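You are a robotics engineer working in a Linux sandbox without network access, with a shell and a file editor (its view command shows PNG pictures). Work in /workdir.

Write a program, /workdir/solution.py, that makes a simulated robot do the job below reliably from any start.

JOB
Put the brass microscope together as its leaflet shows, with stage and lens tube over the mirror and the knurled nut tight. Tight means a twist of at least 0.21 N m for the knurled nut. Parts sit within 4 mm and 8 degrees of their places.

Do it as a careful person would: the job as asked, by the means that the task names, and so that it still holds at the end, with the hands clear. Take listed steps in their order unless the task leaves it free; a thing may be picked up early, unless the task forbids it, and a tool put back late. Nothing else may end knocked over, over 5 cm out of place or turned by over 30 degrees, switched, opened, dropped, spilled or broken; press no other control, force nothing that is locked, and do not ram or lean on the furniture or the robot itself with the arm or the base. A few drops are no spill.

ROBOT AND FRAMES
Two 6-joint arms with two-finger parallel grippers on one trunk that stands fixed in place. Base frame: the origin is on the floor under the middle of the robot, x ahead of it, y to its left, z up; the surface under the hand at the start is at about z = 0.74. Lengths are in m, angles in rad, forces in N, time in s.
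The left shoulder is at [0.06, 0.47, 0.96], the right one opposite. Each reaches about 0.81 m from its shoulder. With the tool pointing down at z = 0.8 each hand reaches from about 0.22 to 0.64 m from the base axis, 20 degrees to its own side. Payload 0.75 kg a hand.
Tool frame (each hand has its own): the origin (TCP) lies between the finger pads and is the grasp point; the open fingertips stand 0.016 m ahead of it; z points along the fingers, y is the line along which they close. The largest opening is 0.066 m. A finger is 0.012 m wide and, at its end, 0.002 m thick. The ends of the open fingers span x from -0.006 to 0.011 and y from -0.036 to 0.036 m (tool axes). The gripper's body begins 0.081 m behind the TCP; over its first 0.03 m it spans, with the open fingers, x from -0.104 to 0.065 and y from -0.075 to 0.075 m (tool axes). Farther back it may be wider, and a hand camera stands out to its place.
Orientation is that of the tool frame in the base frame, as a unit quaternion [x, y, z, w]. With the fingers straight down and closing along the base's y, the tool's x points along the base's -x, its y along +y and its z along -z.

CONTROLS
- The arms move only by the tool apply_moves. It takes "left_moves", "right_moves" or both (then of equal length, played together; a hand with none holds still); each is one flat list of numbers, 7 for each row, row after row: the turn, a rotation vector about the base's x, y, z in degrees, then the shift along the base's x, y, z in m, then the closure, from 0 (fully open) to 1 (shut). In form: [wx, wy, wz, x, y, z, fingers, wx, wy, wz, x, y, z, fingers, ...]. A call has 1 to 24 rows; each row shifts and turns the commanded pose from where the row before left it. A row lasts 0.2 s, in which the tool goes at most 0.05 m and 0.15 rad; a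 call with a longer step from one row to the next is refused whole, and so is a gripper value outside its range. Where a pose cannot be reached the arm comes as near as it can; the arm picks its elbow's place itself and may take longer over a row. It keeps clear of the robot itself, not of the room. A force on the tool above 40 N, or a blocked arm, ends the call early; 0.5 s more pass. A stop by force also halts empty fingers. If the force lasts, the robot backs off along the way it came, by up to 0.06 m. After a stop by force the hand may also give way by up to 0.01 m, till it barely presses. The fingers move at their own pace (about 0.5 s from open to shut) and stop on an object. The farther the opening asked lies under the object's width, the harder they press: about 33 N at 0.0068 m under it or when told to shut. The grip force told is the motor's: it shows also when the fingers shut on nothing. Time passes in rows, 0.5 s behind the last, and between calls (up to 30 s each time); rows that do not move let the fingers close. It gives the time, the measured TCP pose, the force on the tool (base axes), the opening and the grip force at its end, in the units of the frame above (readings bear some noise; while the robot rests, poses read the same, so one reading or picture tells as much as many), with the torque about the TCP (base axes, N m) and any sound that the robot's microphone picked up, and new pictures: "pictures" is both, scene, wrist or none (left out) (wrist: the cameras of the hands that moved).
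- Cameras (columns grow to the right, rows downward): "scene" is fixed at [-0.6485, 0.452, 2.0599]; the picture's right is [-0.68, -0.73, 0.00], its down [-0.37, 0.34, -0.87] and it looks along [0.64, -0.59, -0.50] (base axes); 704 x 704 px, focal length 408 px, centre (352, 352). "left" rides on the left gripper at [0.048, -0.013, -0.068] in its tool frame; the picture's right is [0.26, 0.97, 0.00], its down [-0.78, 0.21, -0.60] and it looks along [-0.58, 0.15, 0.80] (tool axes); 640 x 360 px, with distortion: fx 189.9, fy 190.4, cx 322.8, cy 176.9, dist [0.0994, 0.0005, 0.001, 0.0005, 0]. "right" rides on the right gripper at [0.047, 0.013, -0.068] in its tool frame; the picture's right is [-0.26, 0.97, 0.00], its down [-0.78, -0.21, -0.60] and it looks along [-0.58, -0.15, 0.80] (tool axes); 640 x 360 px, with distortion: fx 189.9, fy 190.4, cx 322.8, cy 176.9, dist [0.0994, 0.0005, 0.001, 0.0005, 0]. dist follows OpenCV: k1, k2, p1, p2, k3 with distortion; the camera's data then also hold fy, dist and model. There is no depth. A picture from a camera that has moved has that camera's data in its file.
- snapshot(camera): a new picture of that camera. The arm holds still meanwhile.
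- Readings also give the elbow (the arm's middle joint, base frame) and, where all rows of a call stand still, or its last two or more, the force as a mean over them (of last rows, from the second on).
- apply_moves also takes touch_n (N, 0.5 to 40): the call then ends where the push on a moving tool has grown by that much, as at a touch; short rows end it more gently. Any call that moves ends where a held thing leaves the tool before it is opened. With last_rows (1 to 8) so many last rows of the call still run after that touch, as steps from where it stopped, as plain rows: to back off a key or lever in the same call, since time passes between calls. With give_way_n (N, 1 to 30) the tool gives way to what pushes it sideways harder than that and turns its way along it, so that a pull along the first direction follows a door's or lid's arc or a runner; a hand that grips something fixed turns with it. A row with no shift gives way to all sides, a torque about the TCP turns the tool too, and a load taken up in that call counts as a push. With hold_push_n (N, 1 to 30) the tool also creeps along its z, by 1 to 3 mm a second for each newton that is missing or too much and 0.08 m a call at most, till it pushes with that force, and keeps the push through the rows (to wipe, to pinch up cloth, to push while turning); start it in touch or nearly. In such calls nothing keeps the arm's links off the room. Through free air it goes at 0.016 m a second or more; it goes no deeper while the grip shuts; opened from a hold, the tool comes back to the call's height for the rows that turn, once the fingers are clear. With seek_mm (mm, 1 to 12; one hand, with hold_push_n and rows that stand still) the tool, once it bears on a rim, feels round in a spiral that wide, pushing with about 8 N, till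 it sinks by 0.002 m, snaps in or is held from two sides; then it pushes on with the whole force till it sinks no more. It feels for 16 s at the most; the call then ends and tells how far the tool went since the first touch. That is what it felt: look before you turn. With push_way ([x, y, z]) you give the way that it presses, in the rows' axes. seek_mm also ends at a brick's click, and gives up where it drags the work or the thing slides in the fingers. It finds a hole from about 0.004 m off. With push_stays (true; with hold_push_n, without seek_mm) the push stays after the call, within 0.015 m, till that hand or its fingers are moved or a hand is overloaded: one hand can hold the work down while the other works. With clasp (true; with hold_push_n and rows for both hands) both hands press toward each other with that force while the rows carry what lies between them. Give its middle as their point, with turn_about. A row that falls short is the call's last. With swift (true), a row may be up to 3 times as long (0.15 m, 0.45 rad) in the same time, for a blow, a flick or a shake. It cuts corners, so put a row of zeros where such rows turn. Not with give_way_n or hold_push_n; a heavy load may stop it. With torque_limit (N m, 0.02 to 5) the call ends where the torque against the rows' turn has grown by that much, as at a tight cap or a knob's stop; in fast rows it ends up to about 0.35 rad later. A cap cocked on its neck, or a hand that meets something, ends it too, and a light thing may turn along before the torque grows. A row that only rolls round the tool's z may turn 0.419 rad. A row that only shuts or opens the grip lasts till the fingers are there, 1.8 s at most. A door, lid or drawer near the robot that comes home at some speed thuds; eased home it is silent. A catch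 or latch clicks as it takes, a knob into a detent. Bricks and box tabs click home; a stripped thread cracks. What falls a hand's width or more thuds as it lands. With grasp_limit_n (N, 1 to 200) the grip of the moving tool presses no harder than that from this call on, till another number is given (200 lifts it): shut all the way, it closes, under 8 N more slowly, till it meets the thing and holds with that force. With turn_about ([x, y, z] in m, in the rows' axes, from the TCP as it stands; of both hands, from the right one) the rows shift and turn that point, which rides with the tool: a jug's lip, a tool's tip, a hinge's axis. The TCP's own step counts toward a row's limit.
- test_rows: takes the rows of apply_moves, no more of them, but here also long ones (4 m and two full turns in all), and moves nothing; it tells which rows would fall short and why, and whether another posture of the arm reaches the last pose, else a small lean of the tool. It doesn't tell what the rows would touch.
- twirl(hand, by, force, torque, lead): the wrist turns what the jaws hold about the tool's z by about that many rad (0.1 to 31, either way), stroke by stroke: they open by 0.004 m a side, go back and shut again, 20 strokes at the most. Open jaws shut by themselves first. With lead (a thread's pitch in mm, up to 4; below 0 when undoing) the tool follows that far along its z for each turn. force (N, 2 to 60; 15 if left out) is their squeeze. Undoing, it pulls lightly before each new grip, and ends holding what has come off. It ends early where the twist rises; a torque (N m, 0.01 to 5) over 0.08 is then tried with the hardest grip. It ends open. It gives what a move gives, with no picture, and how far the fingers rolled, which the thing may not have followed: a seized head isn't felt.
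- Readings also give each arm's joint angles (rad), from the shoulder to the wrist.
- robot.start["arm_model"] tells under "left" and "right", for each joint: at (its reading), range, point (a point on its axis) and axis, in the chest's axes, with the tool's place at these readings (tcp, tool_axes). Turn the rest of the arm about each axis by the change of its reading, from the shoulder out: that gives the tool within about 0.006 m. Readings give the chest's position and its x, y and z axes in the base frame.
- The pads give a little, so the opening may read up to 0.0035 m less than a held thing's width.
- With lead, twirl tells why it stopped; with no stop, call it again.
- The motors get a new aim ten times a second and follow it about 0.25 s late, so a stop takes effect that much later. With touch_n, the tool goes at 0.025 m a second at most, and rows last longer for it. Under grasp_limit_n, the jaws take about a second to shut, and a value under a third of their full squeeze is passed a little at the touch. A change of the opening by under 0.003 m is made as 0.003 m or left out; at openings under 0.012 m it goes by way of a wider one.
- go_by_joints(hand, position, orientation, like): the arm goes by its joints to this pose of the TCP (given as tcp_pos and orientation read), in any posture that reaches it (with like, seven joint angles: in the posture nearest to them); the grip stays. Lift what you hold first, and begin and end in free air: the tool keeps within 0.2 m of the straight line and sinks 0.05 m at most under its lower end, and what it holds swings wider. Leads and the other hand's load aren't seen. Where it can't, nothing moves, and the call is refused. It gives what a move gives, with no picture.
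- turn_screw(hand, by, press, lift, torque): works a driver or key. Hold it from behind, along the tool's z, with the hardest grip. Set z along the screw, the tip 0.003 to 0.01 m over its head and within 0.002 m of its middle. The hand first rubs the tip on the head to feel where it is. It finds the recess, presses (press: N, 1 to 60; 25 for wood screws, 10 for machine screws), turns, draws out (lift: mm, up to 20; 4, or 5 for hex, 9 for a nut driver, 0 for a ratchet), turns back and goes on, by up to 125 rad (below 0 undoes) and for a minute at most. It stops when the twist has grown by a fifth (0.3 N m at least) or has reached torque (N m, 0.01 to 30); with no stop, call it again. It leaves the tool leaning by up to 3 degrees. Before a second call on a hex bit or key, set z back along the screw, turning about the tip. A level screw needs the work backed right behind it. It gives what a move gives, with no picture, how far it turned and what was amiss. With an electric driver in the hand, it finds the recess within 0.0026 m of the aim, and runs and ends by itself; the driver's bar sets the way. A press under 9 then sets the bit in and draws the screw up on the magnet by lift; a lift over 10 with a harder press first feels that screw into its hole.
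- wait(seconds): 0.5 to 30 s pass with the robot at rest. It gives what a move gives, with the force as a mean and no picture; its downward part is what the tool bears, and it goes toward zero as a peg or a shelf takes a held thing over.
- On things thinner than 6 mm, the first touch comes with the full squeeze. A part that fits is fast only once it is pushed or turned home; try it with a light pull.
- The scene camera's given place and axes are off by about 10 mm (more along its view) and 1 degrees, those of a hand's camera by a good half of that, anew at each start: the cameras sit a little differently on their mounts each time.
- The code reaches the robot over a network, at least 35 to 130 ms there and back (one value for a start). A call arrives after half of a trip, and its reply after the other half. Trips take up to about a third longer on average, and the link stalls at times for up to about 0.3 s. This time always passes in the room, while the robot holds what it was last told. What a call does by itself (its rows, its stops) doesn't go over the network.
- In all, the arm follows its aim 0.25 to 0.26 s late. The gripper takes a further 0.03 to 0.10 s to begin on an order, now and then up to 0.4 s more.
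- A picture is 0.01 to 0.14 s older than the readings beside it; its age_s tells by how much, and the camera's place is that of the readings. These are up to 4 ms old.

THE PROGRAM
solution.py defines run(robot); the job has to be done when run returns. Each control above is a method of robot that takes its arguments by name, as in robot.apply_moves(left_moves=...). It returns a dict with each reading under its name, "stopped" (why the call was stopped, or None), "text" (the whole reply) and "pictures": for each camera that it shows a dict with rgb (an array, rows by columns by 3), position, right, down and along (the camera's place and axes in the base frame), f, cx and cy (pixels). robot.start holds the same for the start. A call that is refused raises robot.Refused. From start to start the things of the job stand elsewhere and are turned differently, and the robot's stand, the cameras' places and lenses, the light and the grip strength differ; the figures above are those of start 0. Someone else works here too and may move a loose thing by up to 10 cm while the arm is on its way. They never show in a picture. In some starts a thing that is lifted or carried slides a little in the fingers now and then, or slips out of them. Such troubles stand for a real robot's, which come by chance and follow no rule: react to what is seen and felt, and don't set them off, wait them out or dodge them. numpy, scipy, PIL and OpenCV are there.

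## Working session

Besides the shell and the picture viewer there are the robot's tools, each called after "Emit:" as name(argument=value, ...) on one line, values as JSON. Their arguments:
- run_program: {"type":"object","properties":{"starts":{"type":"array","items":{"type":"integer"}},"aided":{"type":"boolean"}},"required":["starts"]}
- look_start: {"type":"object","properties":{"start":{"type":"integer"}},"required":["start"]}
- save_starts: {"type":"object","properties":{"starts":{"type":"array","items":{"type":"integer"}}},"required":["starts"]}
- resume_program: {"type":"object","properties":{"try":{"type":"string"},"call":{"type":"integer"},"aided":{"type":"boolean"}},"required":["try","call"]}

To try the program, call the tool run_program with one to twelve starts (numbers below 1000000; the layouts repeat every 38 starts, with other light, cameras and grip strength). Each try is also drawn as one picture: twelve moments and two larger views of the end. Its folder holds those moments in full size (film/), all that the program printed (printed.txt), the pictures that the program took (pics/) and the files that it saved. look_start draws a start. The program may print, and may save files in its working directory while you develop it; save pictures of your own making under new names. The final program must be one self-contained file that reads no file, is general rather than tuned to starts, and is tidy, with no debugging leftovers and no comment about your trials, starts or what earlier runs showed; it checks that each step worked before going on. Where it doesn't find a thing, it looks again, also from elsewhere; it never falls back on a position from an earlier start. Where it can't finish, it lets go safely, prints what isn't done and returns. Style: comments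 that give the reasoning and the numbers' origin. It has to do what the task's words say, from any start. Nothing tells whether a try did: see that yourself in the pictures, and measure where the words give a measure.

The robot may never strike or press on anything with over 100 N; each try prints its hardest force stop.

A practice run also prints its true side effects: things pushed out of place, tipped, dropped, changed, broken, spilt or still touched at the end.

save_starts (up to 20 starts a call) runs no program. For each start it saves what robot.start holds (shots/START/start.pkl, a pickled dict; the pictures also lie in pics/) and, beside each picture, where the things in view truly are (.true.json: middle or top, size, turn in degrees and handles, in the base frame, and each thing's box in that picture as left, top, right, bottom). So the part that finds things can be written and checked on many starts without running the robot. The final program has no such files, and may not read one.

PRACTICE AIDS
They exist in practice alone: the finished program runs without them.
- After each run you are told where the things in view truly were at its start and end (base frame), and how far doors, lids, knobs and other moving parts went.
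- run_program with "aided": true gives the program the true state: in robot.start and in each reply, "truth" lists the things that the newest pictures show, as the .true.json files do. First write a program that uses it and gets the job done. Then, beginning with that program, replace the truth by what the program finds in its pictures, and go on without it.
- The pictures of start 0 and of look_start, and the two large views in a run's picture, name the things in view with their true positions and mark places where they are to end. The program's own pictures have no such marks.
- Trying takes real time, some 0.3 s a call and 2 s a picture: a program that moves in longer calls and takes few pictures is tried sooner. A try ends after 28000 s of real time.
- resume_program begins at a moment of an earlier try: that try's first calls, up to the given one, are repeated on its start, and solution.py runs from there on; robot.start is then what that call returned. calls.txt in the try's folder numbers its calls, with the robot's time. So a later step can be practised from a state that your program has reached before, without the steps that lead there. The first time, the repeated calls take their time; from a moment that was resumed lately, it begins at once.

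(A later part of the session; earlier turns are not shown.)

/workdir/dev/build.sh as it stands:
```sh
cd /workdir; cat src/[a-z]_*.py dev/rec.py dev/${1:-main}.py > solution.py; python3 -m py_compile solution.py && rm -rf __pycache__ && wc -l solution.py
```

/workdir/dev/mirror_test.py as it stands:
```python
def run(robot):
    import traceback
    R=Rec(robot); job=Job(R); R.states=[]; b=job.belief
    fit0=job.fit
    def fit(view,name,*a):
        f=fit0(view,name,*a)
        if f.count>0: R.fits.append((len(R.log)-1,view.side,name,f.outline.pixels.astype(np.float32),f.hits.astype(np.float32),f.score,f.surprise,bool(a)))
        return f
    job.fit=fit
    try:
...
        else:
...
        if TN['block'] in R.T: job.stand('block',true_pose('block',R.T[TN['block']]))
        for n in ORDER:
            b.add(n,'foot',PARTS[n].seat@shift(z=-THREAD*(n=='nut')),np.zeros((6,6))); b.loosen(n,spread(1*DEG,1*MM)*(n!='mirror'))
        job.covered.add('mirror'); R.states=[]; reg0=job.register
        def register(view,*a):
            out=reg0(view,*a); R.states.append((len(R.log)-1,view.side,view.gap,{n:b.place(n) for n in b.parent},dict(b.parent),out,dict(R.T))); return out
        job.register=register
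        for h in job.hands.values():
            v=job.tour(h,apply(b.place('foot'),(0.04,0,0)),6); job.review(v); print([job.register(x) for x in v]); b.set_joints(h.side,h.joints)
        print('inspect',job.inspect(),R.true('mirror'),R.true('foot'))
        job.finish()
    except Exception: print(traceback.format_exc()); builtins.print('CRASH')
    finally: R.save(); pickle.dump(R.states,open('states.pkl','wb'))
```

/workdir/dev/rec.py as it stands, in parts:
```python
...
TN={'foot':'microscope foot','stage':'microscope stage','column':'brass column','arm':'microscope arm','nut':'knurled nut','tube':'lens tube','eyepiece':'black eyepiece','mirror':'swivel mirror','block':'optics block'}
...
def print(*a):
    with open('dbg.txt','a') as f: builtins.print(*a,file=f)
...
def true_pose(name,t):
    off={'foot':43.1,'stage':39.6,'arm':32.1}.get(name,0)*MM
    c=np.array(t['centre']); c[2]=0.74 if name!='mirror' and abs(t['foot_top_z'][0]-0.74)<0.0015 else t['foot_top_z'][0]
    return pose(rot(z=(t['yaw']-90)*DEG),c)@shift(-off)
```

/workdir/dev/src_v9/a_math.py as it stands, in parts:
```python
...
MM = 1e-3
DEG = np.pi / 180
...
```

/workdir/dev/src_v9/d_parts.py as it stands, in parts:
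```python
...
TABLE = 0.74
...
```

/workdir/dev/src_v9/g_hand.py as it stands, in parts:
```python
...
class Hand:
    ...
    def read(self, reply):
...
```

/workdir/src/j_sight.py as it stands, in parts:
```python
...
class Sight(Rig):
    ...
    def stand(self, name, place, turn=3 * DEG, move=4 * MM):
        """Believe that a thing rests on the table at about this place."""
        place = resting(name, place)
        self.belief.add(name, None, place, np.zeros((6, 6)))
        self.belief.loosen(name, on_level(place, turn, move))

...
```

```bash
cd /workdir; cat src/j_sight.py; cat dev/main.py; cat dev/rep.sh
```

```text
# ------------------------------------------------------------------ looking about
def in_pads(local, turn, move):
    """The covariance of a held part that shifts between the pads; the deviations go by the tool's axes."""
    change = carry_change(inv(local) @ shift(*FINGERTIP - (0, 0, 9 * MM)))
    return change @ spread(np.multiply(turn, DEG), np.multiply(move, MM)) @ change.T


def on_level(place, turn, move, tilt=0.1 * DEG, rise=0.3 * MM):
    """The covariance of a thing that rests on something level."""
    axes = carry_change(pose(place[:3, :3].T))
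    return axes @ spread((tilt, tilt, turn), (move, move, rise)) @ axes.T


def resting(name, place):
    """The nearest pose in which a thing rests on the table."""
    part = PARTS[name]
    rests = spun = np.array(part.rests)
    if part.round:
        spun = np.array([rest @ about(2, np.arctan2(*rest[2, 1::-1]) - np.arctan2(*place[2, 1::-1])) for rest in rests])
    nearest = np.argmax(spun[:, 2, :3] @ place[2, :3])
    return shift(*place[:2, 3]) @ about(2, heading(place @ inv(spun[nearest]))) @ rests[nearest]


class Sight(Rig):
    """Takes the hands about the table, and keeps the belief in step with their pictures."""
    # The share of a thing's outline that has to show: it is mostly 0.7 to 0.9 at its place, and under 0.5 elsewhere.
    GOOD = 0.55
    MIDDLE = np.array([0.48, 0.04, TABLE])  # of what both hands can reach

    def __init__(self, robot):
        super().__init__(robot)
        self.clutter, self.table = np.zeros((0, 3)), np.ones(CELLS, bool)
        self.doubted = set()  # things that may no longer be where they are believed to be
        self.covered = set()  # things that hardly show, and that can't leave their place
        self.confirmed = set()  # things that didn't show in a picture, but were then found where they were
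        self.misses = collections.Counter()  # how many views in a row have failed to show each thing
        self.random = np.random.default_rng(0)

    def places(self):
        return {name: self.belief.place(name) for name in self.belief.things()}

    def known(self):
        return {name: place for name, place in self.places().items() if not {name, self.belief.parent[name]} & self.doubted}

    def scene(self):
        return Scene(self.hands, self.places(), self.clutter, self.table)

    def travel(self, hand, tool, gap=None):
        goal = hand.joints_for(tool)
        if hand.arm.room(goal) < -0.08:
            raise Trouble(f"the {hand.side} hand can't reach that far")
        carried = hand.holds and (hand.holds, self.belief.local[hand.holds])
        way = self.scene().way(hand, goal, max(hand.gap, gap or 0), carried)
        if gap:
            hand.closure = max(0, 1 - gap / FULL_GAP)
        hand.follow(way, 0.025 if carried else 0.04)

    def park(self, hand):
        """High up in front of its own shoulder, clear of the work and of the other arm."""
        tool = pose(aimed(0, np.pi), hand.arm.shoulder * (1, 0.95, 1) + (0.22, 0, 0.06))
        if norm((hand.place - tool)[:3, 3]) > 0.05:
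            self.travel(hand, tool)

    def go(self, hand, tool, gap=None):
        for other in self.hands.values():
            if other is not hand:
                self.park(other)
        self.travel(hand, tool, gap)

    def stand(self, name, place, turn=3 * DEG, move=4 * MM):
        """Believe that a thing rests on the table at about this place."""
        place = resting(name, place)
        self.belief.add(name, None, place, np.zeros((6, 6)))
        self.belief.loosen(name, on_level(place, turn, move))

    def fit_at(self, view, name, places, covariance, held=False):
        """Look for a thing's edges in a view, with everything at about these places."""
        from_room = inv(view.camera)
        others = [(PARTS[other].solids, from_room @ place) for other, place in places.items() if other != name]
        view.hidden = np.zeros_like(view.fingers) if held else view.fingers
        if held:
            others.append((fingers(view.gap), view.tool))

        def on_table(rays):
            rays = rays @ from_room[:3, :3]
            far = (TABLE - view.camera[2, 3]) / np.minimum(rays[:, 2:], -1e-3)
            return (far[:, 0] < 1) & self.table[cells_of(view.camera[:3, 3] + far * rays)]

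        return Fit(view, PARTS[name].solids, from_room @ places[name], covariance, others, on_table)

    def fit(self, view, name, extra=np.zeros((6, 6))):
        """Look for a thing's edges near where it is believed to be."""
        camera = view.side + " camera"
        view.camera = self.belief.place(camera)
        covariance = 1.5 * self.belief.doubt(camera, name) + spread(0.3 * DEG, 0.5 * MM) + extra
        return self.fit_at(view, name, self.places(), covariance, self.belief.parent[name] == view.side)

    def take_in(self, view, name, fit):
        # What the model's own errors leave open, more so along the line of sight.
        sight = inv(fit.place)[:3, 3]
        noise = spread(0.25 * DEG, 0.15 * MM)
        noise[3:, 3:] += np.outer(sight, sight) * 0.003 ** 2
        self.belief.measure(view.side + " camera", name, fit.information, fit.pull, noise)

    def frame(self, view):
        """Note where a view's camera was, and what the fingers hide in it."""
        view.camera = self.belief.place(view.side + " camera")
        view.tool = inv(self.belief.local[view.side + " camera"])
        view.hidden = view.fingers = cv2.dilate(view.cover(fingers(view.gap), view.tool), np.ones((7, 7), np.uint8))

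    def register(self, view, wanted=()):
        """Correct the belief by the things in a view, and tell which of them showed."""
        belief, shown = self.belief, []
        self.frame(view)
        for name in belief.things():
            if {name, belief.parent[name]} & self.doubted or name in self.covered:
                continue
            # The mirror's thin brass hardly stands out from the block.
            fit, good = self.fit(view, name), self.GOOD - 0.1 * (name == "mirror")
            if belief.parent[name] == view.side:
                # From so near, the picture tells a small tilt worse than the way of taking hold did.
                slide = in_pads(belief.local[name], (2, 12, 3), (4, 1, 4))
                free = self.fit(view, name, slide)
                if free.score > max(self.GOOD, fit.score + 0.06):
                    belief.loosen(name, slide)
                    fit = self.fit(view, name)
            elif name in wanted and (fit.score < 0.7 or fit.surprise > 25):
                nudge = spread(np.array([2, 2, 8]) * DEG, np.array([6, 6, 3]) * MM)
                if self.fit(view, name, nudge).score > max(self.GOOD, fit.score) + 0.07:
                    belief.loosen(name, nudge)
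                    fit = self.fit(view, name)
            # A small piece of an outline can match a wrong edge, so it has to be clear and just where it is expected.
            enough = 25 if fit.score > 0.75 and fit.surprise < 5 else np.clip(0.25 * fit.whole, 25, 150)
            if fit.score > good and fit.count > enough:
                self.take_in(view, name, fit)
                shown.append(name)
                self.misses[name] = 0
            elif fit.score < good - 0.15 and fit.count > max(40, 0.4 * fit.whole):
                self.misses[name] += 1
        self.frame(view)
        return shown

    def review(self, views):
        """Go through earlier views again, with what is known now."""
        for view in views:
            self.belief.set_joints(view.side, view.joints)
            self.register(view)
        for hand in self.hands.values():
            self.belief.set_joints(hand.side, hand.joints)

    def look(self, hand, *wanted):
        """Take a picture, in which the wanted things have to be where they are believed to be."""
        shown = self.register(self.picture(hand), wanted)
        # What it carries may hide the foot, and vouches for it.
        shown += [self.belief.parent[name] for name in shown]
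        missing = [name for name in wanted if name not in shown and name not in self.confirmed]
        if missing:
            raise Trouble(f"the {missing[0]} isn't where it was", *missing)

    def mind_misses(self, most):
        gone = [name for name, count in self.misses.items() if count >= most]
        self.misses.subtract({name: self.misses[name] for name in gone})
        if gone:
            raise Trouble(f"the {gone[0]} no longer shows where it was", *gone)

    def viewpoints(self, hand, target, count, bearings=(0, 7), distances=(0.03, 0.24), heights=(0.27, 0.32)):
        """Tool poses from which the camera looks at a point, and which differ as much as they can."""
        around, roll, away, height = self.random.uniform(*np.transpose([bearings, (0, 7), distances, heights]), (3000, 4)).T
        eyes = np.c_[target[0] + away * np.cos(around), target[1] + away * np.sin(around), TABLE + height]
        cameras = about(2, around) @ about(1, np.pi + np.arctan2(away, height)) @ about(2, roll)
        cameras[:, :3, 3] = eyes
        tools = cameras @ inv(mount(hand.side))
        joints = hand.joints_for(tools)
        fine = ((hand.arm.room(joints) > 0.15) & (np.abs(joints[:, 3]) < 0.9) & (np.abs(joints[:, 5]) < 2.3)
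                & (lean_of(tools) < 42 * DEG) & (eyes[:, 0] > 0.17) & (tools[:, 2, 3] > TABLE + heights[0] - 0.06))
        if not len(self.clutter):
            # Till the table is mapped, keep to this side of the post: the leaflet stands behind it.
            fine &= eyes[:, 0] < (self.belief.place("foot")[0, 3] + 0.03 if self.belief.things() else 0.4)
        tools, marks = tools[fine], np.c_[eyes, 0.04 * joints][fine]
        scene, chosen = self.scene(), []
        apart = 1 + norm(marks - marks.sum(0) / max(1, len(marks)))
        while len(chosen) < count and apart.max(initial=0) > 0:
            number = apart.argmax()
            if scene.clearance(hand, hand.joints_for(tools[number]), FULL_GAP) > 18 * MM:
                chosen.append(tools[number])
                apart = np.minimum(apart, norm(marks - marks[number]))
            apart[number] = 0
        return sorted(chosen, key=lambda tool: hand.joints_for(tool)[5])

    def tour(self, hand, target, count):
        """Pictures of a point from several sides."""
        views = []
        for tool in self.viewpoints(hand, target, count):
            self.go(hand, tool, FULL_GAP)
            views.append(self.picture(hand))
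            self.register(views[-1])
        return views

    def spot_foot(self, view):
        """Find the foot in one view of a hand whose error is still unknown; that takes out most of the error."""
        foot, belief = PARTS["foot"], self.belief
        self.frame(view)
        colours = Colours([view], {}, self.MIDDLE, 0.3, 0.06)
        fits = [self.fit_at(view, "foot", {"foot": place}, on_level(place, 7 * DEG, 5 * MM, 3 * DEG, 8 * MM))
                for place in colours.likeliest(foot, list(colours.on_table(foot, foot.rests[0], self.table)), 6)]
        fit = max((fit for fit in fits if fit.count > max(120, 0.3 * fit.whole)), key=lambda fit: fit.score, default=None)
        if fit is None or fit.score < self.GOOD + 0.05:
            return False
        if "foot" not in belief.things():
            self.stand("foot", view.camera @ fit.place, 10 * DEG, 40 * MM)
        for _ in range(2):
            belief.know(view.side + " camera", "foot", fit.place, 1.5 * DEG, 3 * MM)
        return "foot" in self.register(view)

    def calibrate(self, hand):
        """Views of the foot from several sides, after a first one that shows it well."""
        for tool in [None, *self.viewpoints(hand, self.MIDDLE, 4), *self.viewpoints(hand, self.MIDDLE, 6)]:
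            if tool is not None:
                self.go(hand, tool, FULL_GAP)
            view = self.picture(hand)
            if self.spot_foot(view):
                return [view, *self.tour(hand, apply(self.belief.place("foot"), (0.04, 0, 0)), 4)]
        raise Trouble(f"the {hand.side} camera doesn't find the microscope's foot")

    def with_load(self, name, place):
        """Where everything is if this thing, with what it carries, is at this place."""
        places = self.places()
        for other in places:
            if self.belief.parent[other] == name:
                places[other] = place @ self.belief.local[other]
        return {**places, name: place}

    def match(self, views, name, place):
        """The pose near this one that suits the views, and the share of the outline that shows in the better ones."""
        points = apply(place, PARTS[name].inside)
        sizes = []
        for view in views:
            view.hidden = view.fingers
            sizes.append(max(0, pixels_of(view, points)[1].mean() - 0.5) / norm(view.camera[:3, 3] - points[0]))
        views = [views[number] for number in np.argsort(sizes)[::-1][:7] if sizes[number] > 0]
        # Only what rests on the table is known to stand level.
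        free = points[:, 2].min() > TABLE + 6 * MM
        for turn, move in ((7 * DEG, 3 * MM), (1.5 * DEG, 1.2 * MM)):
            covariance = on_level(place, turn, move, turn / 3 if free else 0.5 * DEG, move if free else 0.8 * MM)
            fits = [(view, self.fit_at(view, name, self.with_load(name, place), covariance)) for view in views]
            fits = sorted((each for each in fits if each[1].count > 25), key=lambda each: -each[1].score)
            fits = fits[:max(3, (2 * len(fits) + 2) // 3)]
            score = np.average([fit.score for _, fit in fits], weights=[fit.count for _, fit in fits]) if len(fits) > 1 else 0
            if score < self.GOOD - 0.1:
                break
            place = changed(place, np.median([fit.step for _, fit in fits], 0))
            place = place if free else resting(name, place)
        return score, place

    def candidates(self, colours, name, table, count):
        """Where a part may be: on the table, in the block, and if it was found before, also where it
        was, on the way to its seat, or lying on the table or on the block."""
        part, places = PARTS[name], self.places()
        # A part hides up to 8 cm of the table round its middle.
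        open_cells = ndimage.distance_transform_edt(~ndimage.binary_fill_holes(table)) * CELL < 0.08
        open_cells[[0, -1]] = open_cells[:, [0, -1]] = False
        for other in set(places) - self.doubted - {name}:
            cloud = apply(places[other], PARTS[other].points)
            open_cells &= distance_map(cloud[cloud[:, 2] < TABLE + 10 * MM]) > 6 * MM
        found = colours.likeliest(part, list(colours.on_table(part, part.rests[0], open_cells)), count)
        if name == "block":
            # Its colour tells little about where its ends are, and which is which.
            found = [place @ shift(x) @ turn for place in found[:count // 3] for x in np.arange(-4, 5) * 16 * MM for turn in TURNS[::12]]
        if name == "mirror" and "block" in places:
            found += list(places["block"] @ PEG_HOLE @ TURNS)
        if name in places:
            found.append(places[name])
        if name in places and name in ORDER:
            seat = places["foot"] @ part.seat
            found += list(seat @ TURNS) if name == "mirror" else [raised(seat, z) for z in np.arange(-7 * MM, part.travel, 7 * MM)]
            found += colours.likeliest(part, [place for rest in part.rests[1:] for place in colours.on_table(part, rest, open_cells)], 2 * count)
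            if "block" in places:
                top = distance_map(apply(places["block"], PARTS["block"].points)) < 2 * CELL
                rests = [raised(rest, PARTS["block"].height) for rest in part.rests]
                found += colours.likeliest(part, [place for rest in rests for place in colours.on_table(part, rest, top)], count)
        return found

    def overlap(self, name, place):
        """How much of a thing at this place would lie inside one that is known."""
        points, most = apply(place, PARTS[name].inside), 0
        for other in set(self.belief.things()) - self.doubted - {name}:
            local = apply(inv(self.belief.place(other)), points)
            # Only above the table can one part sit in another's hole.
            inside = PARTS[other].stuff_at(local) >= 0 if points[:, 2].min() > TABLE + 6 * MM else PARTS[other].body.distance(local) < 0
            most = max(most, inside.mean() * (self.belief.parent[other] != name))
        return most

    def search(self, views, colours, names, table):
        """Find these things in the views; returns the ones that are still missing.

        The clearest finds count first. They rule out false ones, and show where the mirror may stand."""
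        missing = set(names)
        for count, least in ((4, self.GOOD + 0.15), (4, self.GOOD + 0.1), (10, self.GOOD + 0.05)):
            found = [(*self.match(views, name, place), name) for name in PARTS if name in missing
                     for place in self.candidates(colours, name, table, count)]
            for score, place, name in sorted(found, key=lambda each: -each[0]):
                if score > 0.45: print('    cand', count, name, f'{score:.2f}', place[:3, 3] * 1000, place[2, :3], round(heading(place) / DEG), round(self.overlap(name, place), 2)) #DBG
                if name in missing and score > least and self.overlap(name, place) < 0.25:
                    missing.remove(name)
                    self.doubted.discard(name)
                    self.settle(name, place)
        return missing

    def settle(self, name, place):
        """Believe that a thing is where it was just found."""
        belief = self.belief
        if name in belief.things() and norm(difference(belief.place(name), place)[3:]) < 4 * MM:
            self.confirmed.add(name)
        if apply(place, PARTS[name].inside)[:, 2].min() < TABLE + 6 * MM:
            self.stand(name, place, 2 * DEG, 2 * MM)
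            return
        base = "foot" if norm((inv(belief.place("foot") @ PARTS[name].seat) @ place)[:2, 3]) < 15 * MM else "block"
        belief.add(name, base, inv(belief.place(base)) @ place, np.zeros((6, 6)))
        belief.loosen(name, spread(2 * DEG, 1.5 * MM))

    def survey(self):
        """Find the kit and map the table."""
        views = []
        for hand, aside in zip(self.hands.values(), ((0, 0.18, 0), (0, -0.23, 0))):
            views += self.calibrate(hand)
            views += self.tour(hand, apply(self.belief.place("foot"), (0.07, 0, 0)) + aside, 3)
        for attempt in range(4):
            self.review(views)
            colours = Colours(views, self.known(), self.MIDDLE, 0.44, 0.07)
            missing = self.search(views, colours, set(PARTS) - set(self.belief.things()), map_table(views, self.places())[0])
            if not missing:
                break
            # Someone may have moved a thing meanwhile, so the oldest views make way for new ones.
            views = views[len(views) // 2:]
            for hand, side in zip(self.hands.values(), (1, -1)):
                views += self.tour(hand, self.MIDDLE + (0.1 * (-1) ** attempt, 0.2 * side, 0), 5)
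        self.review(views)
        self.table, self.clutter = map_table(views, self.places())
        if missing - {"block"}:
            raise Trouble(f"the {' and the '.join(sorted(missing))} can't be found")

    def find_again(self):
        """Look round the doubted things' last places, and then farther afield."""
        for x, y in ((0, 0), (0, 0), (0, 0), (-0.1, 0.15), (-0.1, -0.15), (0.1, 0.15), (0.1, -0.15)):
            first = next(name for name in PARTS if name in self.doubted)
            middle = np.r_[self.belief.place(first)[:2, 3] + (x, y), TABLE]
            hands = sorted((hand for hand in self.hands.values() if not hand.holds), key=lambda hand: norm(hand.arm.shoulder - middle))
            # What is out of reach is looked at from nearer by.
            views = []
            for hand, target in ((hand, middle + part * (self.MIDDLE - (0.1, 0, 0) - middle)) for part in (0, 0.3, 0.6) for hand in hands):
                if len(views) < 4:
                    views += self.tour(hand, target, 6 - len(views))
            colours = Colours(views, self.known(), middle, 0.24, 0.13)
            # What the foot or the block carries can be found only after it.
            for names in ({"foot", "block"}, set(ORDER)):
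                if "foot" not in self.doubted or "foot" in names:
                    self.search(views, colours, names & self.doubted, self.table)
                    self.review(views)
            if not self.doubted:
                return
        raise Hopeless(f"the {' and the '.join(sorted(self.doubted))} can't be found")

def run(robot):
    import traceback
    R=Rec(robot); job=Job(R); R.states=[]
    fit0=job.fit
    def fit(view,name,*a):
        f=fit0(view,name,*a)
        if f.count>0: R.fits.append((len(R.log)-1,view.side,name,f.outline.pixels.astype(np.float32),f.hits.astype(np.float32),f.score,f.surprise,bool(a)))
        return f
    job.fit=fit
    reg0=job.register
    def register(view,*a):
        out=reg0(view,*a); b=job.belief
        R.states.append((len(R.log)-1,view.side,view.gap,{n:b.place(n) for n in b.parent},dict(b.parent),out,dict(R.T)))
        return out
    job.register=register
    t0=time.process_time()
    try:
        try: job.work(); print('DONE',len(R.log),'cpu',time.process_time()-t0); builtins.print('DONE',len(R.log))
        except (Trouble,Hopeless) as e: print('GIVEUP',e,job.undone(),job.tight); builtins.print('GIVEUP',e)
        R.tag='finish'; job.finish()
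    except Exception: print(traceback.format_exc()); builtins.print('CRASH')
    finally: R.save(); pickle.dump(R.states,open('states.pkl','wb'))
# short report of runs: rep.sh PREFIX
cd /workdir/runs; for d in $1*; do echo "== $d"; grep -E "^(MOVE|DROP|TROUBLE|DONE|GIVEUP|Traceback|[A-Za-z.]*Error)|SOUND|hard " $d/dbg.txt | awk '/^MOVE/{printf "%s:%s.%s>%s/%s ",$2,substr($3,1,1),substr($4,1,3),substr($5,1,1),$7; next}{print "\n  " substr($0,1,250)}'; done
```

```bash
cd /workdir; python3 - <<'E'
s=open('dev/mirror_test.py').read()
a=s.index("        for h in job.hands.values():\n            for k in range(3):")
b=s.index("        if TN['block'] in R.T")
s=s[:a]+"""        if TN['foot'] not in R.T and TN['stage'] not in R.T: R.snapshot(camera='scene')
        print(list(R.T))
        if TN['foot'] in R.T: P=true_pose('foot',R.T[TN['foot']])
        else:
            P=true_pose('stage',R.T[TN['stage']]); P[2,3]=TABLE
        job.stand('foot',P,1*DEG,2*MM)
"""+s[b:]
open('dev/mirror_test.py','w').write(s)
E
sh dev/build.sh mirror_test; cat dev/mirror_test.py; tail -3 runs/033_start16/calls.txt; ls runs | tail -30
```

```text
2561 solution.py

def run(robot):
    import traceback
    R=Rec(robot); job=Job(R); R.states=[]; b=job.belief
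    fit0=job.fit
    def fit(view,name,*a):
        f=fit0(view,name,*a)
        if f.count>0: R.fits.append((len(R.log)-1,view.side,name,f.outline.pixels.astype(np.float32),f.hits.astype(np.float32),f.score,f.surprise,bool(a)))
        return f
    job.fit=fit
    try:
        if TN['foot'] not in R.T and TN['stage'] not in R.T: R.snapshot(camera='scene')
        print(list(R.T))
        if TN['foot'] in R.T: P=true_pose('foot',R.T[TN['foot']])
        else:
            P=true_pose('stage',R.T[TN['stage']]); P[2,3]=TABLE
        job.stand('foot',P,1*DEG,2*MM)
        if TN['block'] in R.T: job.stand('block',true_pose('block',R.T[TN['block']]))
        for n in ORDER:
            b.add(n,'foot',PARTS[n].seat@shift(z=-THREAD*(n=='nut')),np.zeros((6,6))); b.loosen(n,spread(1*DEG,1*MM)*(n!='mirror'))
        job.covered.add('mirror'); R.states=[]; reg0=job.register
        def register(view,*a):
            out=reg0(view,*a); R.states.append((len(R.log)-1,view.side,view.gap,{n:b.place(n) for n in b.parent},dict(b.parent),out,dict(R.T))); return out
        job.register=register
        for h in job.hands.values():
            v=job.tour(h,apply(b.place('foot'),(0.04,0,0)),6); job.review(v); print([job.register(x) for x in v]); b.set_joints(h.side,h.joints)
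        print('inspect',job.inspect(),R.true('mirror'),R.true('foot'))
        job.finish()
    except Exception: print(traceback.format_exc()); builtins.print('CRASH')
    finally: R.save(); pickle.dump(R.states,open('states.pkl','wb'))
1564 2154.8 s apply_moves
1565 2160.3 s apply_moves
1566 2161.3 s apply_moves
029_start16
029_start17
029_start18
029_start19
029_start20
029_start21
029_start32
029_start7
029_start8
030_start0
031_start0
032_start22
032_start23
032_start24
032_start25
032_start26
032_start27
033_start16
033_start17
033_start18
033_start21
033_start28
033_start29
033_start30
033_start31
033_start33
033_start34
033_start35
033_start37
034_start16
```

```bash
cd /workdir; cat src/h_plan.py
```

```text
# ------------------------------------------------------------------ planning
CELL = 4 * MM
CORNER = np.array([0.12, -0.52])  # of the part of the table that the hands can reach
CELLS = np.array([190, 280])
TURNS = about(2, np.arange(24) * 15 * DEG)
HOVER = 45 * MM  # over a thing before it is taken, and after it is left
ABOVE_ENTRY = 28 * MM
# Costs are in units of about one radian of lean.
EXTRA_MOVE, IN_THE_WAY = 2.5, 4.0


def cells_of(points):
    """The index of each point's cell in a map of the table."""
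    index = np.clip(np.rint((points[..., :2] - CORNER) / CELL), 0, CELLS - 1).astype(int)
    return index[..., 0], index[..., 1]


def distance_map(points):
    empty = np.ones(CELLS, bool)
    empty[cells_of(points)] = False
    return ndimage.distance_transform_edt(empty) * CELL if len(points) else np.ones(CELLS)


def aimed(lean, heading):
    """The tool pointing down with its x to this heading, the wrist leaning that way."""
    return rot(z=heading) @ rot(y=lean) @ rot(x=np.pi)


def lean_of(tools):
    return np.arccos(np.clip(-tools[..., 2, 2], -1, 1))


class Grip:
    """The tool's pose in a part's frame at one of its holds."""

    def __init__(self, tool, hold):
        self.tool, self.hold = tool, hold


@functools.lru_cache
def grips(name):
    """The grips at which only the pads touch the part."""
    part, found = PARTS[name], []
    rests = [rest @ turn for rest in part.rests for turn in TURNS[::12 if part.round else 24]]
    for hold in part.holds:
        turns = [aimed(lean, side) for side in hold.sides for lean in np.arange(-135, 140, 5) * DEG]
        for turn in turns or [aimed(np.pi / 2, 0) @ rot(z=way * np.pi / 2) for way in (1, -1)]:
            tool = pose(turn, hold.pinch) @ shift(*(0, 0, hold.depth) - FINGERTIP)
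            # However the part rests under the tool, the fingertips' corners, 5 mm from their middle, stay above the table.
            for rest in rests:
                across, level, down = (rest @ tool)[2, :3]
                if down < -0.4 and abs(level) < 0.3:
                    low = apply(rest @ tool, FINGERTIP)[2] - 5 * MM * abs(across) - (hold.opening / 2 + 2 * MM) * abs(level) - TABLE
                    tool = shift(*rest[2, :3] * np.clip(0.5 * MM - low, 0, hold.depth + 1 * MM)) @ tool
            if (PALM.distance(part.points, tool).min() > 3 * MM
                    and jaws(round(hold.width / MM)).distance(part.points, tool).min() > -1.5 * MM):
                found.append(Grip(tool, hold))
    return found


# The nut is turned with the tool's own axis on the screw, and the fingertips 6 mm above the nut's underside.
TURNING_GRIP = Grip(pose(aimed(0, 0), (0, 0, 6 * MM + FINGERTIP[2])), PARTS["nut"].holds[0])


class Stop:
    """One end of a move: the part's place, the hand's way down to it, and the loose parts in that way."""

    def __init__(self, cost=np.inf, place=None, sweep=(), blockers=()):
        self.cost, self.place, self.sweep, self.blockers = cost, place, list(sweep), set(blockers)


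class Move:
    """One hand takes a thing by `grip` and leaves it on the "table", in the "block" or at its "seat"."""

    def __init__(self, name, hand, grip, start, end, onto):
        self.name, self.hand, self.grip, self.start, self.end, self.onto = name, hand, grip, start, end, onto
        self.cost = start.cost + end.cost
        self.blockers, self.sweep = start.blockers | end.blockers, start.sweep + end.sweep


def cost_of(choice):
    return choice.cost


class Scene:
    """The things at given places, for trying moves out.

    clutter: points on everything that isn't part of the kit. table: the map of the
    cells that are known to be bare table or to lie under a part. caution: how much
    more room than usual a hand wants, in m; less if that is below zero."""

    def __init__(self, hands, places, clutter, table, caution=0.0):
        self.hands, self.places, self.clutter, self.table, self.caution = hands, places, clutter, table, caution
        self.clouds = {name: apply(place, PARTS[name].points) for name, place in places.items()}
        self.loose = {name for name in ORDER if name in places and self.clouds[name][:, 2].min() < TABLE + 3 * MM}
        self.clouds["clutter"] = clutter

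    def but(self, warier=0.0, **places):
        return Scene(self.hands, {**self.places, **places}, self.clutter, self.table, self.caution + warier)

    def at_turn_of(self, name):
        return self.but(**{other: self.seat_of(other) for other in ORDER[:ORDER.index(name)]})

    def seat_of(self, name):
        return self.places["foot"] @ PARTS[name].seat

    def seated(self, name):
        """By the job's 4 mm and 8 degrees. Only the mirror has room to be off by a little; the others are in or out."""
        if not {name, "foot"} <= set(self.places) or any(hand.holds == name for hand in self.hands.values()):
            return False
        off = difference(self.seat_of(name), self.places[name])
        if name == "nut":
            off[5] -= np.clip(off[5], -THREAD, 0)
        turn = np.arccos(min(1, self.places[name][2, 2])) if PARTS[name].round else norm(off[:3])
        # Till the nut is tight the arm droops, and sizes are known to about a millimetre.
        return norm(off[3:]) < 4.5 * MM and turn < (6 if name == "mirror" else 8) * DEG

    def lift_for(self, name):
        """How far a thing has to go straight up from where it is to be free."""
        if name == "foot":
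            return 2 * HOVER
        off = (self.places[name] - self.seat_of(name))[:3, 3]
        return max(HOVER, PARTS[name].travel + ABOVE_ENTRY - off[2]) if norm(off[:2]) < 8 * MM < off[2] + 0.02 else HOVER

    def gaps(self, body, place, skip=()):
        """The distance to the table and to each thing nearby."""
        gaps = {"table": apply(place, body.corners)[:, 2].min() - TABLE}
        middle = apply(place, body.middle)
        for name, cloud in self.clouds.items():
            if name not in skip:
                offset = cloud - middle
                near = cloud[np.einsum("ij,ij->i", offset, offset) < (body.radius + 20 * MM) ** 2]
                if len(near):
                    gaps[name] = body.distance(near, place).min()
        return gaps

    def bodies(self, hand, joints, gap):
        """The arm's bodies with their places, and the least distance that each should keep."""
        frames = hand.arm.frames(joints + hand.belief.offset[hand.side])
        return [(PALM, frames[-1], 7 * MM), (jaws(round(gap / MM)), frames[-1], 1.5 * MM), (FOREARM, frames[3], 7 * MM)]

    def clearance(self, hand, joints, gap, carried=None):
        """The least distance that the arm, and a part (name, pose in the tool) with it, keep from anything."""
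        bodies = [(body, place) for body, place, _ in self.bodies(hand, joints, gap)]
        if carried:
            bodies.append((PARTS[carried[0]].body, bodies[0][1] @ carried[1]))
        gaps = [min(self.gaps(body, place, carried[:1] if carried else ()).values()) for body, place in bodies]
        return min(*gaps, hand.arm.off_platform(joints) + 10 * MM)

    def way(self, hand, goal, gap, carried=None):
        """Joint positions that lead to `goal`: up, across and down, no higher than it takes."""
        ends = np.array([hand.joints, goal])
        wanted = min(20 * MM, *[self.clearance(hand, end, gap, carried) - 2 * MM for end in ends])
        heights = hand.arm.tool(ends)[:, 2, 3]
        best = (-np.inf, None)
        # An empty hand crosses above the tallest loose part, in case one has been moved.
        far = norm(np.diff(hand.arm.tool(ends)[:, :2, 3], axis=0))[0] > 0.03
        lowest = max(heights.max(), TABLE + 0.15 * (far and not carried))
        levels = np.arange(lowest, max(1.12, lowest + 0.01), 0.03)
        for level in levels if far and heights.min() < TABLE + 0.2 else [0, *levels]:
            up, down = (hand.arm.lifted(end, np.linspace(0, max(0, level - z), 6)) for end, z in zip(ends, heights))
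            corners = np.vstack([up, down[::-1]])
            way = np.vstack([np.linspace(a, b, 2 + int(np.abs(b - a).max() / 0.02)) for a, b in zip(corners, corners[1:])])
            # About every 2 cm that the palm's farthest corner goes.
            steps = difference(hand.arm.tool(way[:-1]), hand.arm.tool(way[1:]))
            gone = np.cumsum(norm(steps[:, 3:]) + 0.15 * norm(steps[:, :3])) // 0.02
            least = np.inf
            for joints in way[1:][np.diff(gone, prepend=0) > 0]:
                least = min(least, self.clearance(hand, joints, gap, carried))
                if least < best[0]:
                    break
            if least > best[0]:
                best = (least, way)
            if least >= wanted:
                break
        if best[0] < min(wanted, 3 * MM) - 3 * MM:
            raise Trouble(f"the {hand.side} hand has no free way")
        return best[1]

    def strain(self, hand, tools, rise):
        """The cost of tool poses that are reached from `rise` above; infinite beyond the arm's reach."""
        joints = hand.joints_for(np.stack([tools, raised(tools, rise)]))
        room = hand.arm.room(joints).min(0) - self.caution / Arm.FOREARM
        wrist = tools[..., :3, 3] - Arm.HAND * tools[..., :3, 2]
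        # The palm would lie on the table, or the wrist come near the robot's mast.
        cramped = (wrist[..., 2] < TABLE + 0.1) | (norm(wrist[..., :2]) < 0.2)
        # A leaning wrist gives way under a push. Of the two ways to lean, the camera sees more from below.
        cost = lean_of(tools) ** 2 + 0.3 * np.maximum(0, tools[..., 2, 0]) + 0.04 * np.abs(joints[0, ..., 5])
        # Fingers that don't close level would wedge a lying part against the table.
        cost += 5 * np.abs(tools[..., 2, 1])
        return np.where((room > 0.02) & ~cramped, cost + 3 * np.maximum(0, 0.3 - room), np.inf)

    def in_sight(self, hand, name, grip, place):
        """The share of the fixed things round a held part that the camera sees past the part and the fingers."""
        camera = grip.tool @ mount(hand.side)
        points = np.vstack([self.clouds[other][::12] for other in set(self.places) - self.loose - {name}])
        points = apply(inv(place @ camera), points[norm(points[:, :2] - place[:2, 3]) < 0.12])
        nearby = [(PARTS[name].solids, inv(camera)), (fingers(round(grip.hold.width / MM)), inv(mount(hand.side)))]
        framed = (np.abs(points[:, :2]) < FIELD * points[:, 2:]).all(1)
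        return np.mean(framed & np.isinf(cast(nearby, points / norm(points)[:, None])[0]))

    def check(self, hand, name, grip, place, rise, cost):
        """The stop with the part at this place, if no more than loose parts are in the way."""
        part, sweep, hit, tight = PARTS[name], [], set(), 0
        in_hole = apply(place, part.body.corners)[:, 2].min() > TABLE + 3 * MM
        arrives = not np.allclose(place[:3, 2:], self.places[name][:3, 2:], atol=2 * MM)
        for height in np.linspace(0, rise, 2 + int(rise / 0.05)):
            joints = hand.joints_for(raised(place @ grip.tool, height))
            if hand.arm.off_platform(joints) < 0:
                return Stop()
            for body, at, margin in self.bodies(hand, joints, grip.hold.opening):
                for other, gap in self.gaps(body, at, [name]).items():
                    least = margin + self.caution
                    if margin < 2 * MM and other == "table":
                        # The fingertips may come down to the table.
                        least = -np.inf if gap > 0 else np.inf
                    elif margin < 2 * MM:
                        # They may brush the foot or the block where a part sits in it.
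                        least = margin if other in self.loose else min(least, margin) - 3.5 * MM * (in_hole and other in ("foot", "block"))
                    if gap < least:
                        hit.add(other)
                    else:
                        tight = max(tight, max(least, -2 * MM) + 5 * MM - gap if least > -1 else 0)
                sweep.append((body, at))
                if hit - self.loose:
                    return Stop()
            if arrives:
                gaps = self.gaps(part.body, raised(place, height), [name])
                hit |= {other for other in self.loose if gaps.get(other, 1) < 8 * MM}
                sweep.append((part.body, raised(place, height)))
        if arrives and in_hole:
            # Nothing is fitted blind.
            share = self.in_sight(hand, name, grip, raised(place, part.travel + 14 * MM))
            cost += 4 * max(0, 0.3 - share) if share > 0.06 else np.inf
        return Stop(cost + 120 * tight + IN_THE_WAY * len(hit) + grip.hold.risk, place, sweep, hit)

    def stop(self, hand, name, grip, place, rise):
        """The best stop at this place; a round part may be taken from any side."""
        places = place @ TURNS if PARTS[name].round else place[None]
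        # One mishap may be chance; after that, other grips get their turn.
        mishaps = sum(part == name and other.tool[:3, 2] @ grip.tool[:3, 2] > 0.93 for part, other in hand.tried)
        costs, best = self.strain(hand, places @ grip.tool, rise) + 0.4 * max(0, mishaps - 1), Stop()
        for number in np.argsort(costs):
            if costs[number] >= best.cost:
                break
            best = min(best, self.check(hand, name, grip, places[number], rise, costs[number]), key=cost_of)
        return best

    def takes(self, name):
        """Each hand and grip that can take the part, with the stop there."""
        for hand in self.hands.values():
            if hand.holds == name:
                yield hand, Grip(inv(hand.belief.local[name]), hand.hold), Stop(0, self.places[name])
                return
        for hand in self.hands.values():
            for grip in grips(name):
                stop = self.stop(hand, name, grip, self.places[name], self.lift_for(name))
                if stop.cost < np.inf:
                    yield hand, grip, stop

    def fitting(self, hand, name, grip):
        """The stop at the part's seat."""
        return Stop() if grip.hold.risk else self.stop(hand, name, grip, self.seat_of(name), PARTS[name].travel + ABOVE_ENTRY)

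    def spots(self, name):
        """Places where the part can be left for a while: the poses, what they are on and their costs."""
        part = PARTS[name]
        spots = []
        if name == "mirror":
            spots += [(self.seat_of(name) @ turn, "seat", 0.5) for turn in TURNS]
            if "block" in self.places:
                spots += [(self.places["block"] @ PEG_HOLE @ turn, "block", 0.0) for turn in TURNS]
        taken = distance_map(np.vstack([cloud for other, cloud in self.clouds.items() if other != name]))
        room = np.minimum(taken, ndimage.distance_transform_edt(self.table) * CELL)
        grid = CORNER + CELL * np.stack(np.meshgrid(*[np.arange(0, n, 7) for n in CELLS]), -1).reshape(-1, 2)
        grid = grid[room[cells_of(grid)] > 28 * MM]
        tilt = np.arccos(np.clip(self.places[name][2, 2], -1, 1))
        for rest in part.rests[name == "mirror":]:
            # A part is laid down only as it lies already, or as a step from upside down towards upright.
            alike = abs(np.arccos(rest[2, 2]) - tilt) < 5 * DEG and (part.round or rest[2, :3] @ self.places[name][2, :3] > 0.98)
            if rest[2, 2] < 0.99 and not alike and np.arccos(rest[2, 2]) > tilt - 20 * DEG:
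                continue
            if part.round and tilt > 170 * DEG and rest[2, 2] < 0.99:
                # Near the table the hand can't tip it by more than a right angle; it settles the rest of the way.
                pinch = part.holds[0].pinch
                rest = rest @ shift(*pinch) @ about(1, -np.arcsin(rest[2, 2])) @ shift(*-pinch)
            for turn in TURNS[:1] if part.round and abs(rest[2, 2]) > 0.99 else TURNS[::2]:
                base = turn @ rest
                base[:2, 3] -= apply(base, part.holds[0].pinch)[:2]
                outline = apply(base, part.points[::1 + len(part.points) // 40])[:, :2]
                free = room[cells_of(grid[:, None] + outline)].min(1)
                to_work = norm(grid - apply(self.places["foot"], (0.04, 0, 0))[:2])
                costs = (30 * np.maximum(0, 35 * MM - free) + norm(grid - self.places[name][:2, 3])
                         + 100 * part.height * np.maximum(0, 0.17 - to_work))
                spots += [(shift(*at) @ base, "table", cost) for at, cost in zip(grid[free > 16 * MM], costs[free > 16 * MM])]
        return spots

    def relay(self, name, takes, keep_clear=(), later=None):
        """The best move to a spot from which the part can go on to its seat in the `later` scene; None if there is none."""
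        part, spots, later = PARTS[name], self.spots(name), later or self.at_turn_of(name)
        if not spots or not takes:
            return None
        places, own = np.array([spot[0] for spot in spots]), np.array([spot[2] for spot in spots])
        spins = TURNS[::2] if part.round else TURNS[:1]
        fits = [(hand, grip, later.fitting(hand, name, grip)) for hand in self.hands.values() for grip in grips(name)]
        if self.places[name][2, 2] < 0.9:
            # For a fallen part, it's also of use if the next move can stand it up.
            fits += [(hand, grip, Stop(EXTRA_MOVE + 1 + grip.hold.risk + 2 * lean_of(grip.tool) ** 2))
                     for hand, grip, _ in fits if 25 * DEG < lean_of(grip.tool) < 50 * DEG]
        legs = (self, takes), (later, [each for each in fits if each[2].cost < np.inf])
        costs = [np.array([self.strain(hand, places[:, None] @ (spins @ grip.tool), HOVER).min(1) + stop.cost
                           for hand, grip, stop in ends]).reshape(-1, len(spots)) for _, ends in legs]
        # Without a next move in sight, it helps to bring the part nearer to upright, and to between the hands.
        aimless = 12 + 6 * np.arccos(np.clip(places[:, 2, 2], -1, 1)) + 5 * norm(places[:, :2, 3] - (0.33, 0))
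        hopes = own + costs[0].min(0) + np.minimum(costs[1].min(0, initial=np.inf), aimless)
        best, least, tried = None, np.inf, 0
        for spot in np.argsort(hopes):
            if hopes[spot] >= least - 0.05 or tried > 80:
                break
            points = apply(places[spot], part.points)
            if any(body.distance(points, at).min() < 20 * MM for body, at in keep_clear):
                continue
            tried += 1
            now, onward = (min((Move(name, hand, grip, stop, scene.stop(hand, name, grip, places[spot], HOVER), spots[spot][1])
                                for hand, grip, stop in (ends[number] for number in np.argsort(cost[:, spot])[:6])),
                               key=cost_of, default=Stop()) for (scene, ends), cost in zip(legs, costs))
            total = own[spot] + now.cost + min(onward.cost, aimless[spot])
            if total < least:
                best, least = now, total
        if best:
            best.cost = least + EXTRA_MOVE
        return best

    def plan(self, name):
        """The first move of the cheapest way to bring a part to its seat, or None."""
        takes = list(self.takes(name))
        best = min((Move(name, hand, grip, stop, self.fitting(hand, name, grip), "seat") for hand, grip, stop in takes),
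                   key=cost_of, default=Stop())
        if best.cost > EXTRA_MOVE + 0.5:
            best = min(best, self.relay(name, takes) or best, key=cost_of)
        return best if best.cost < np.inf else None

    def unblocked(self, move, keep_clear=(), depth=3):
        """The move itself, or first the one that takes a loose part out of its way."""
        if move is None or not move.blockers:
            return move
        if depth == 0:
            return None
        keep_clear = [*keep_clear, *move.sweep]
        after = self.but(**{move.name: move.end.place})
        moves = [self.relay(name, list(self.takes(name)), keep_clear, after.at_turn_of(name)) for name in sorted(move.blockers)]
        best = min(filter(None, moves), key=lambda each: (len(each.blockers), each.cost), default=None)
        return self.unblocked(best, keep_clear, depth - 1)

    def with_foresight(self, move, names):
        """The move itself, or first the one that fetches one of these parts, if that would hardly be within reach after it."""
        after = self.but(4 * MM, **{move.name: move.end.place})
        for name in sorted(self.loose.intersection(names) - {move.name} - move.blockers):
            if not any(after.takes(name)):
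                early = self.unblocked(self.relay(name, list(self.takes(name)), move.sweep, after.at_turn_of(name)), move.sweep)
                if early:
                    return early
        return self.unblocked(move)

    def turning_room(self, hand, foot):
        """A hand's joint room, with the tool upright over the post of a foot at these places."""
        tools = foot[..., None, :, :] @ PARTS["nut"].seat @ TURNS[::6] @ TURNING_GRIP.tool
        return hand.arm.room(hand.joints_for(raised(tools, 0.03))).max(-1)

    def slipping(self, goals):
        """For each place and each grip on the post, the cost of the pull that friction alone has to carry.

        That is about as much as the pads can hold on steel, so they had better push with their faces."""
        by = (goals - self.places["foot"])[..., None, :3, 3]
        along = np.array([self.places["foot"][:3, :3] @ grip.tool[:3, 1] for grip in grips("foot")])
        return 80 * np.maximum(0, norm(np.cross(by, along)) - 0.45 * norm(by))

    def slide(self, goal):
        """The best way to slide the foot to this place by its post."""
        start, best, every = self.places["foot"], Stop(), grips("foot")
        way = straight(start, goal, 0.02, 12 * DEG)
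        for hand in self.hands.values():
            costs = self.strain(hand, way[[0, -1], None] @ np.array([grip.tool for grip in every]), 2 * HOVER).sum(0)
            costs += self.slipping(goal)
            for number in np.argsort(costs)[:6]:
                if costs[number] < best.cost:
                    stops = [self.check(hand, "foot", every[number], place, 2 * HOVER, 0) for place in way]
                    if all(stop.cost < np.inf for stop in stops):
                        blockers = set().union(*[stop.blockers for stop in stops])
                        end = Stop(costs[number] + IN_THE_WAY * len(blockers), goal, sum([stop.sweep for stop in stops], []), blockers)
                        best = min(best, Move("foot", hand, every[number], Stop(0, start), end, "table"), key=cost_of)
        return best

    def plan_foot(self):
        """Where the foot should stand: the move that slides it there, or None if it stands well.

        Far from both shoulders the tool can't stand upright over the post, as the nut needs it to."""
        start = self.places["foot"]
        steps = np.arange(-10, 11) * 0.02
        # The grip on the post can only turn the foot while it slides.
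        goals = np.array([moved(start, np.array([0, 0, turn * DEG, x, y, 0])) for x in steps for y in steps
                          for turn in (0, -15, 15, -30, 30) if abs(turn) * 3 * MM <= np.hypot(x, y)])
        room = np.max([self.turning_room(hand, goals) for hand in self.hands.values()], 0)
        goals, room = goals[room > 0.17], room[room > 0.17]
        whole = difference(np.broadcast_to(start, goals.shape), goals)
        outline = PARTS["foot"].points[PARTS["foot"].points[:, 2] < 12 * MM][::4]
        ways = np.stack([apply(moved(start, by * part), outline) for by in whole for part in np.linspace(0.2, 1, 5)])
        swept = cells_of(ways.reshape(len(goals), -1, 3))
        costs = 6 * norm(whole[:, 3:]) + 0.5 * np.abs(whole[:, 2]) + 8 * np.maximum(0, 0.3 - room)
        costs += np.where(norm(whole) > 1e-6, EXTRA_MOVE / 2 + np.where(self.table[swept].all(1), 0, np.inf), 0)
        in_the_way = np.zeros(len(goals))
        for name, cloud in self.clouds.items():
            if name in self.loose or name in ("block", "clutter"):
                distances = distance_map(cloud)
                limit = min(12 * MM, distances[cells_of(apply(start, outline))].min() - 1 * MM)
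                in_the_way += np.where(distances[swept].min(1) < limit, IN_THE_WAY if name in self.loose else np.inf, 0)
        tools = start @ np.array([grip.tool for grip in grips("foot")])
        taking = np.min([self.strain(hand, tools, 2 * HOVER) for hand in self.hands.values()], 0)
        sliding = np.where(norm(whole) > 1e-6, (self.slipping(goals) + 1.5 * taking).min(1), 0)
        hopes = costs + in_the_way + sliding + self.mirror_hopes(goals)
        best, least = None, np.inf
        for number in np.argsort(hopes)[:25]:
            if hopes[number] >= least - 0.3:
                break
            move = self.slide(goals[number]) if norm(whole[number]) > 1e-6 else Stop(0)
            total = costs[number] + move.cost
            if total < least:
                # Parts that are in the foot's way will have been moved by then.
                mirror = self.but(foot=goals[number], **{name: shift(z=-1) for name in move.blockers}).plan("mirror")
                total += mirror.cost if mirror else 50
            if total < least:
                best, least = move, total
        if best is None:
            raise Trouble("there is no place for the foot where a hand can turn the nut")
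        return best if isinstance(best, Move) else None

    def mirror_hopes(self, feet):
        """Roughly what the mirror's move costs for a foot at each of these places."""
        seats, hopes = feet @ PARTS["mirror"].seat, np.full(len(feet), EXTRA_MOVE + 2.0)
        for hand in self.hands.values():
            for grip in grips("mirror"):
                # Only a wrist that leans away from the post clears it.
                if grip.tool[0, 2] < -0.17:
                    taking = self.strain(hand, self.places["mirror"] @ grip.tool, HOVER)
                    hopes = np.minimum(hopes, taking + self.strain(hand, seats @ grip.tool, HOVER))
        return hopes
```

Emit:
resume_program(try="033_start16", call=1566, aided=true)

```text
start 16: the program ran to its end; ended at 2415 s after 106 calls; force stops 0; side effects: none; picture: runs/035_start16/film.png
truly, at the start (base frame, m): swivel mirror middle [0.453, -0.133, 0.784], turned -51.0 degrees; microscope stage middle [0.306, 0.129, 0.749], turned -122.0 degrees; brass column middle [0.358, -0.196, 0.757], turned -149.0 degrees; microscope arm middle [0.464, 0.208, 0.752], turned -13.0 degrees; lens tube middle [0.599, 0.04, 0.795], turned -14.0 degrees; knurled nut middle [0.362, -0.1, 0.747], turned 96.0 degrees; microscope foot middle [0.463, 0.035, 0.814], turned -90.0 degrees; red plug middle [0.424, -0.347, 0.747], turned 0.0 degrees; green plug middle [0.269, -0.357, 0.747], turned 0.0 degrees; optics block middle [0.504, -0.111, 0.757], turned -66.0 degrees; yellow plug middle [0.319, -0.402, 0.747], turned 0.0 degrees; blue plug middle [0.374, -0.407, 0.747], turned 0.0 degrees; microscope leaflet middle [0.754, 0.107, 0.873], turned -89.0 degrees
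truly, at the end (base frame, m): swivel mirror middle [0.329, 0.037, 0.77], turned -86.0 degrees; microscope stage middle [0.349, 0.038, 0.813], turned -87.0 degrees; brass column middle [0.389, 0.04, 0.839], turned -61.0 degrees; microscope arm middle [0.357, 0.038, 0.868], turned -87.0 degrees; lens tube middle [0.329, 0.036, 0.879], turned -116.0 degrees; black eyepiece middle [0.329, 0.037, 0.931], turned 82.0 degrees; knurled nut middle [0.389, 0.04, 0.881], turned -12.0 degrees; yellow plug middle [0.319, -0.402, 0.747], turned 0.0 degrees; green plug middle [0.269, -0.357, 0.747], turned 0.0 degrees; blue plug middle [0.374, -0.407, 0.747], turned 0.0 degrees; red plug middle [0.424, -0.347, 0.747], turned 0.0 degrees; telegraph set middle [0.572, -0.615, 0.813], turned -90.0 degrees
```

```bash
cd /workdir; cat runs/035_start16/dbg.txt | cut -c1-220
```

```text
['swivel mirror', 'microscope stage', 'brass column', 'microscope arm', 'lens tube', 'black eyepiece', 'knurled nut', 'yellow plug', 'green plug', 'blue plug', 'red plug', 'telegraph set']
[[], [], [], [], [], ['foot', 'stage', 'arm', 'nut', 'tube']]
[[], [], [], [], [], ['foot', 'stage', 'arm', 'nut', 'tube']]
INSPECT 37 mir [0. 0. 0. 0. 0. 0.]
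 sta [-0.16  0.26  0.13  0.48 -0.2   0.1 ]
 col [0. 0. 0. 0. 0. 0.]
 arm [-0.59 -0.05 -0.58 -0.12  0.89 -0.09]
 nut [ 0.   -0.32 -0.01  0.16  0.07 -7.47]
 tub [ 0.18  0.1   0.   -0.6   0.33  0.98]
 eye [ 0.54 -0.11  0.   -0.4   0.31  1.45]
 {'foot': 0, 'stage': 0, 'arm': 0, 'nut': 0, 'tube': 0, 'eyepiece': 0}
     side view 40 left 0.83 59 -23.5 [mirror [0.328, 0.036, 0.77] -111 t0] [foot [0.346, 0.037, 0.814] -87 t0]
     side view 43 left 0.83 85 -20.0 [mirror [0.328, 0.036, 0.77] -111 t0] [foot [0.346, 0.037, 0.814] -87 t0]
     side view 45 left 0.69 122 -22.6 [mirror [0.328, 0.036, 0.77] -111 t0] [foot [0.346, 0.037, 0.814] -87 t0]
     side view 49 right 0.57 135 -22.3 [mirror [0.328, 0.036, 0.77] -111 t0] [foot [0.346, 0.037, 0.814] -87 t0]
     side view 51 right 0.57 104 -23.0 [mirror [0.328, 0.036, 0.77] -111 t0] [foot [0.346, 0.037, 0.814] -87 t0]
     side view 53 right 0.26 84 -10.4 [mirror [0.328, 0.036, 0.77] -111 t0] [foot [0.346, 0.037, 0.814] -87 t0]
     side view 88 left 0.72 84 1.3 [mirror [0.329, 0.037, 0.77] -86 t0] [foot [0.346, 0.037, 0.814] -87 t0]
     side view 90 left 0.82 76 2.3 [mirror [0.329, 0.037, 0.77] -86 t0] [foot [0.346, 0.037, 0.814] -87 t0]
     side view 92 left 0.74 109 1.2 [mirror [0.329, 0.037, 0.77] -86 t0] [foot [0.346, 0.037, 0.814] -87 t0]
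     side view 96 right 0.63 94 0.6 [mirror [0.329, 0.037, 0.77] -86 t0] [foot [0.346, 0.037, 0.814] -87 t0]
     side view 98 right 0.39 89 2.1 [mirror [0.329, 0.037, 0.77] -86 t0] [foot [0.346, 0.037, 0.814] -87 t0]
     side view 100 right 0.46 91 -1.8 [mirror [0.329, 0.037, 0.77] -86 t0] [foot [0.346, 0.037, 0.814] -87 t0]
   mirror turn 100 1.2758938074094912 [mirror [0.329, 0.037, 0.77] -86 t0] [foot [0.346, 0.037, 0.814] -87 t0]
inspect True [mirror [0.329, 0.037, 0.77] -86 t0] [foot [0.346, 0.037, 0.814] -87 t0]
```

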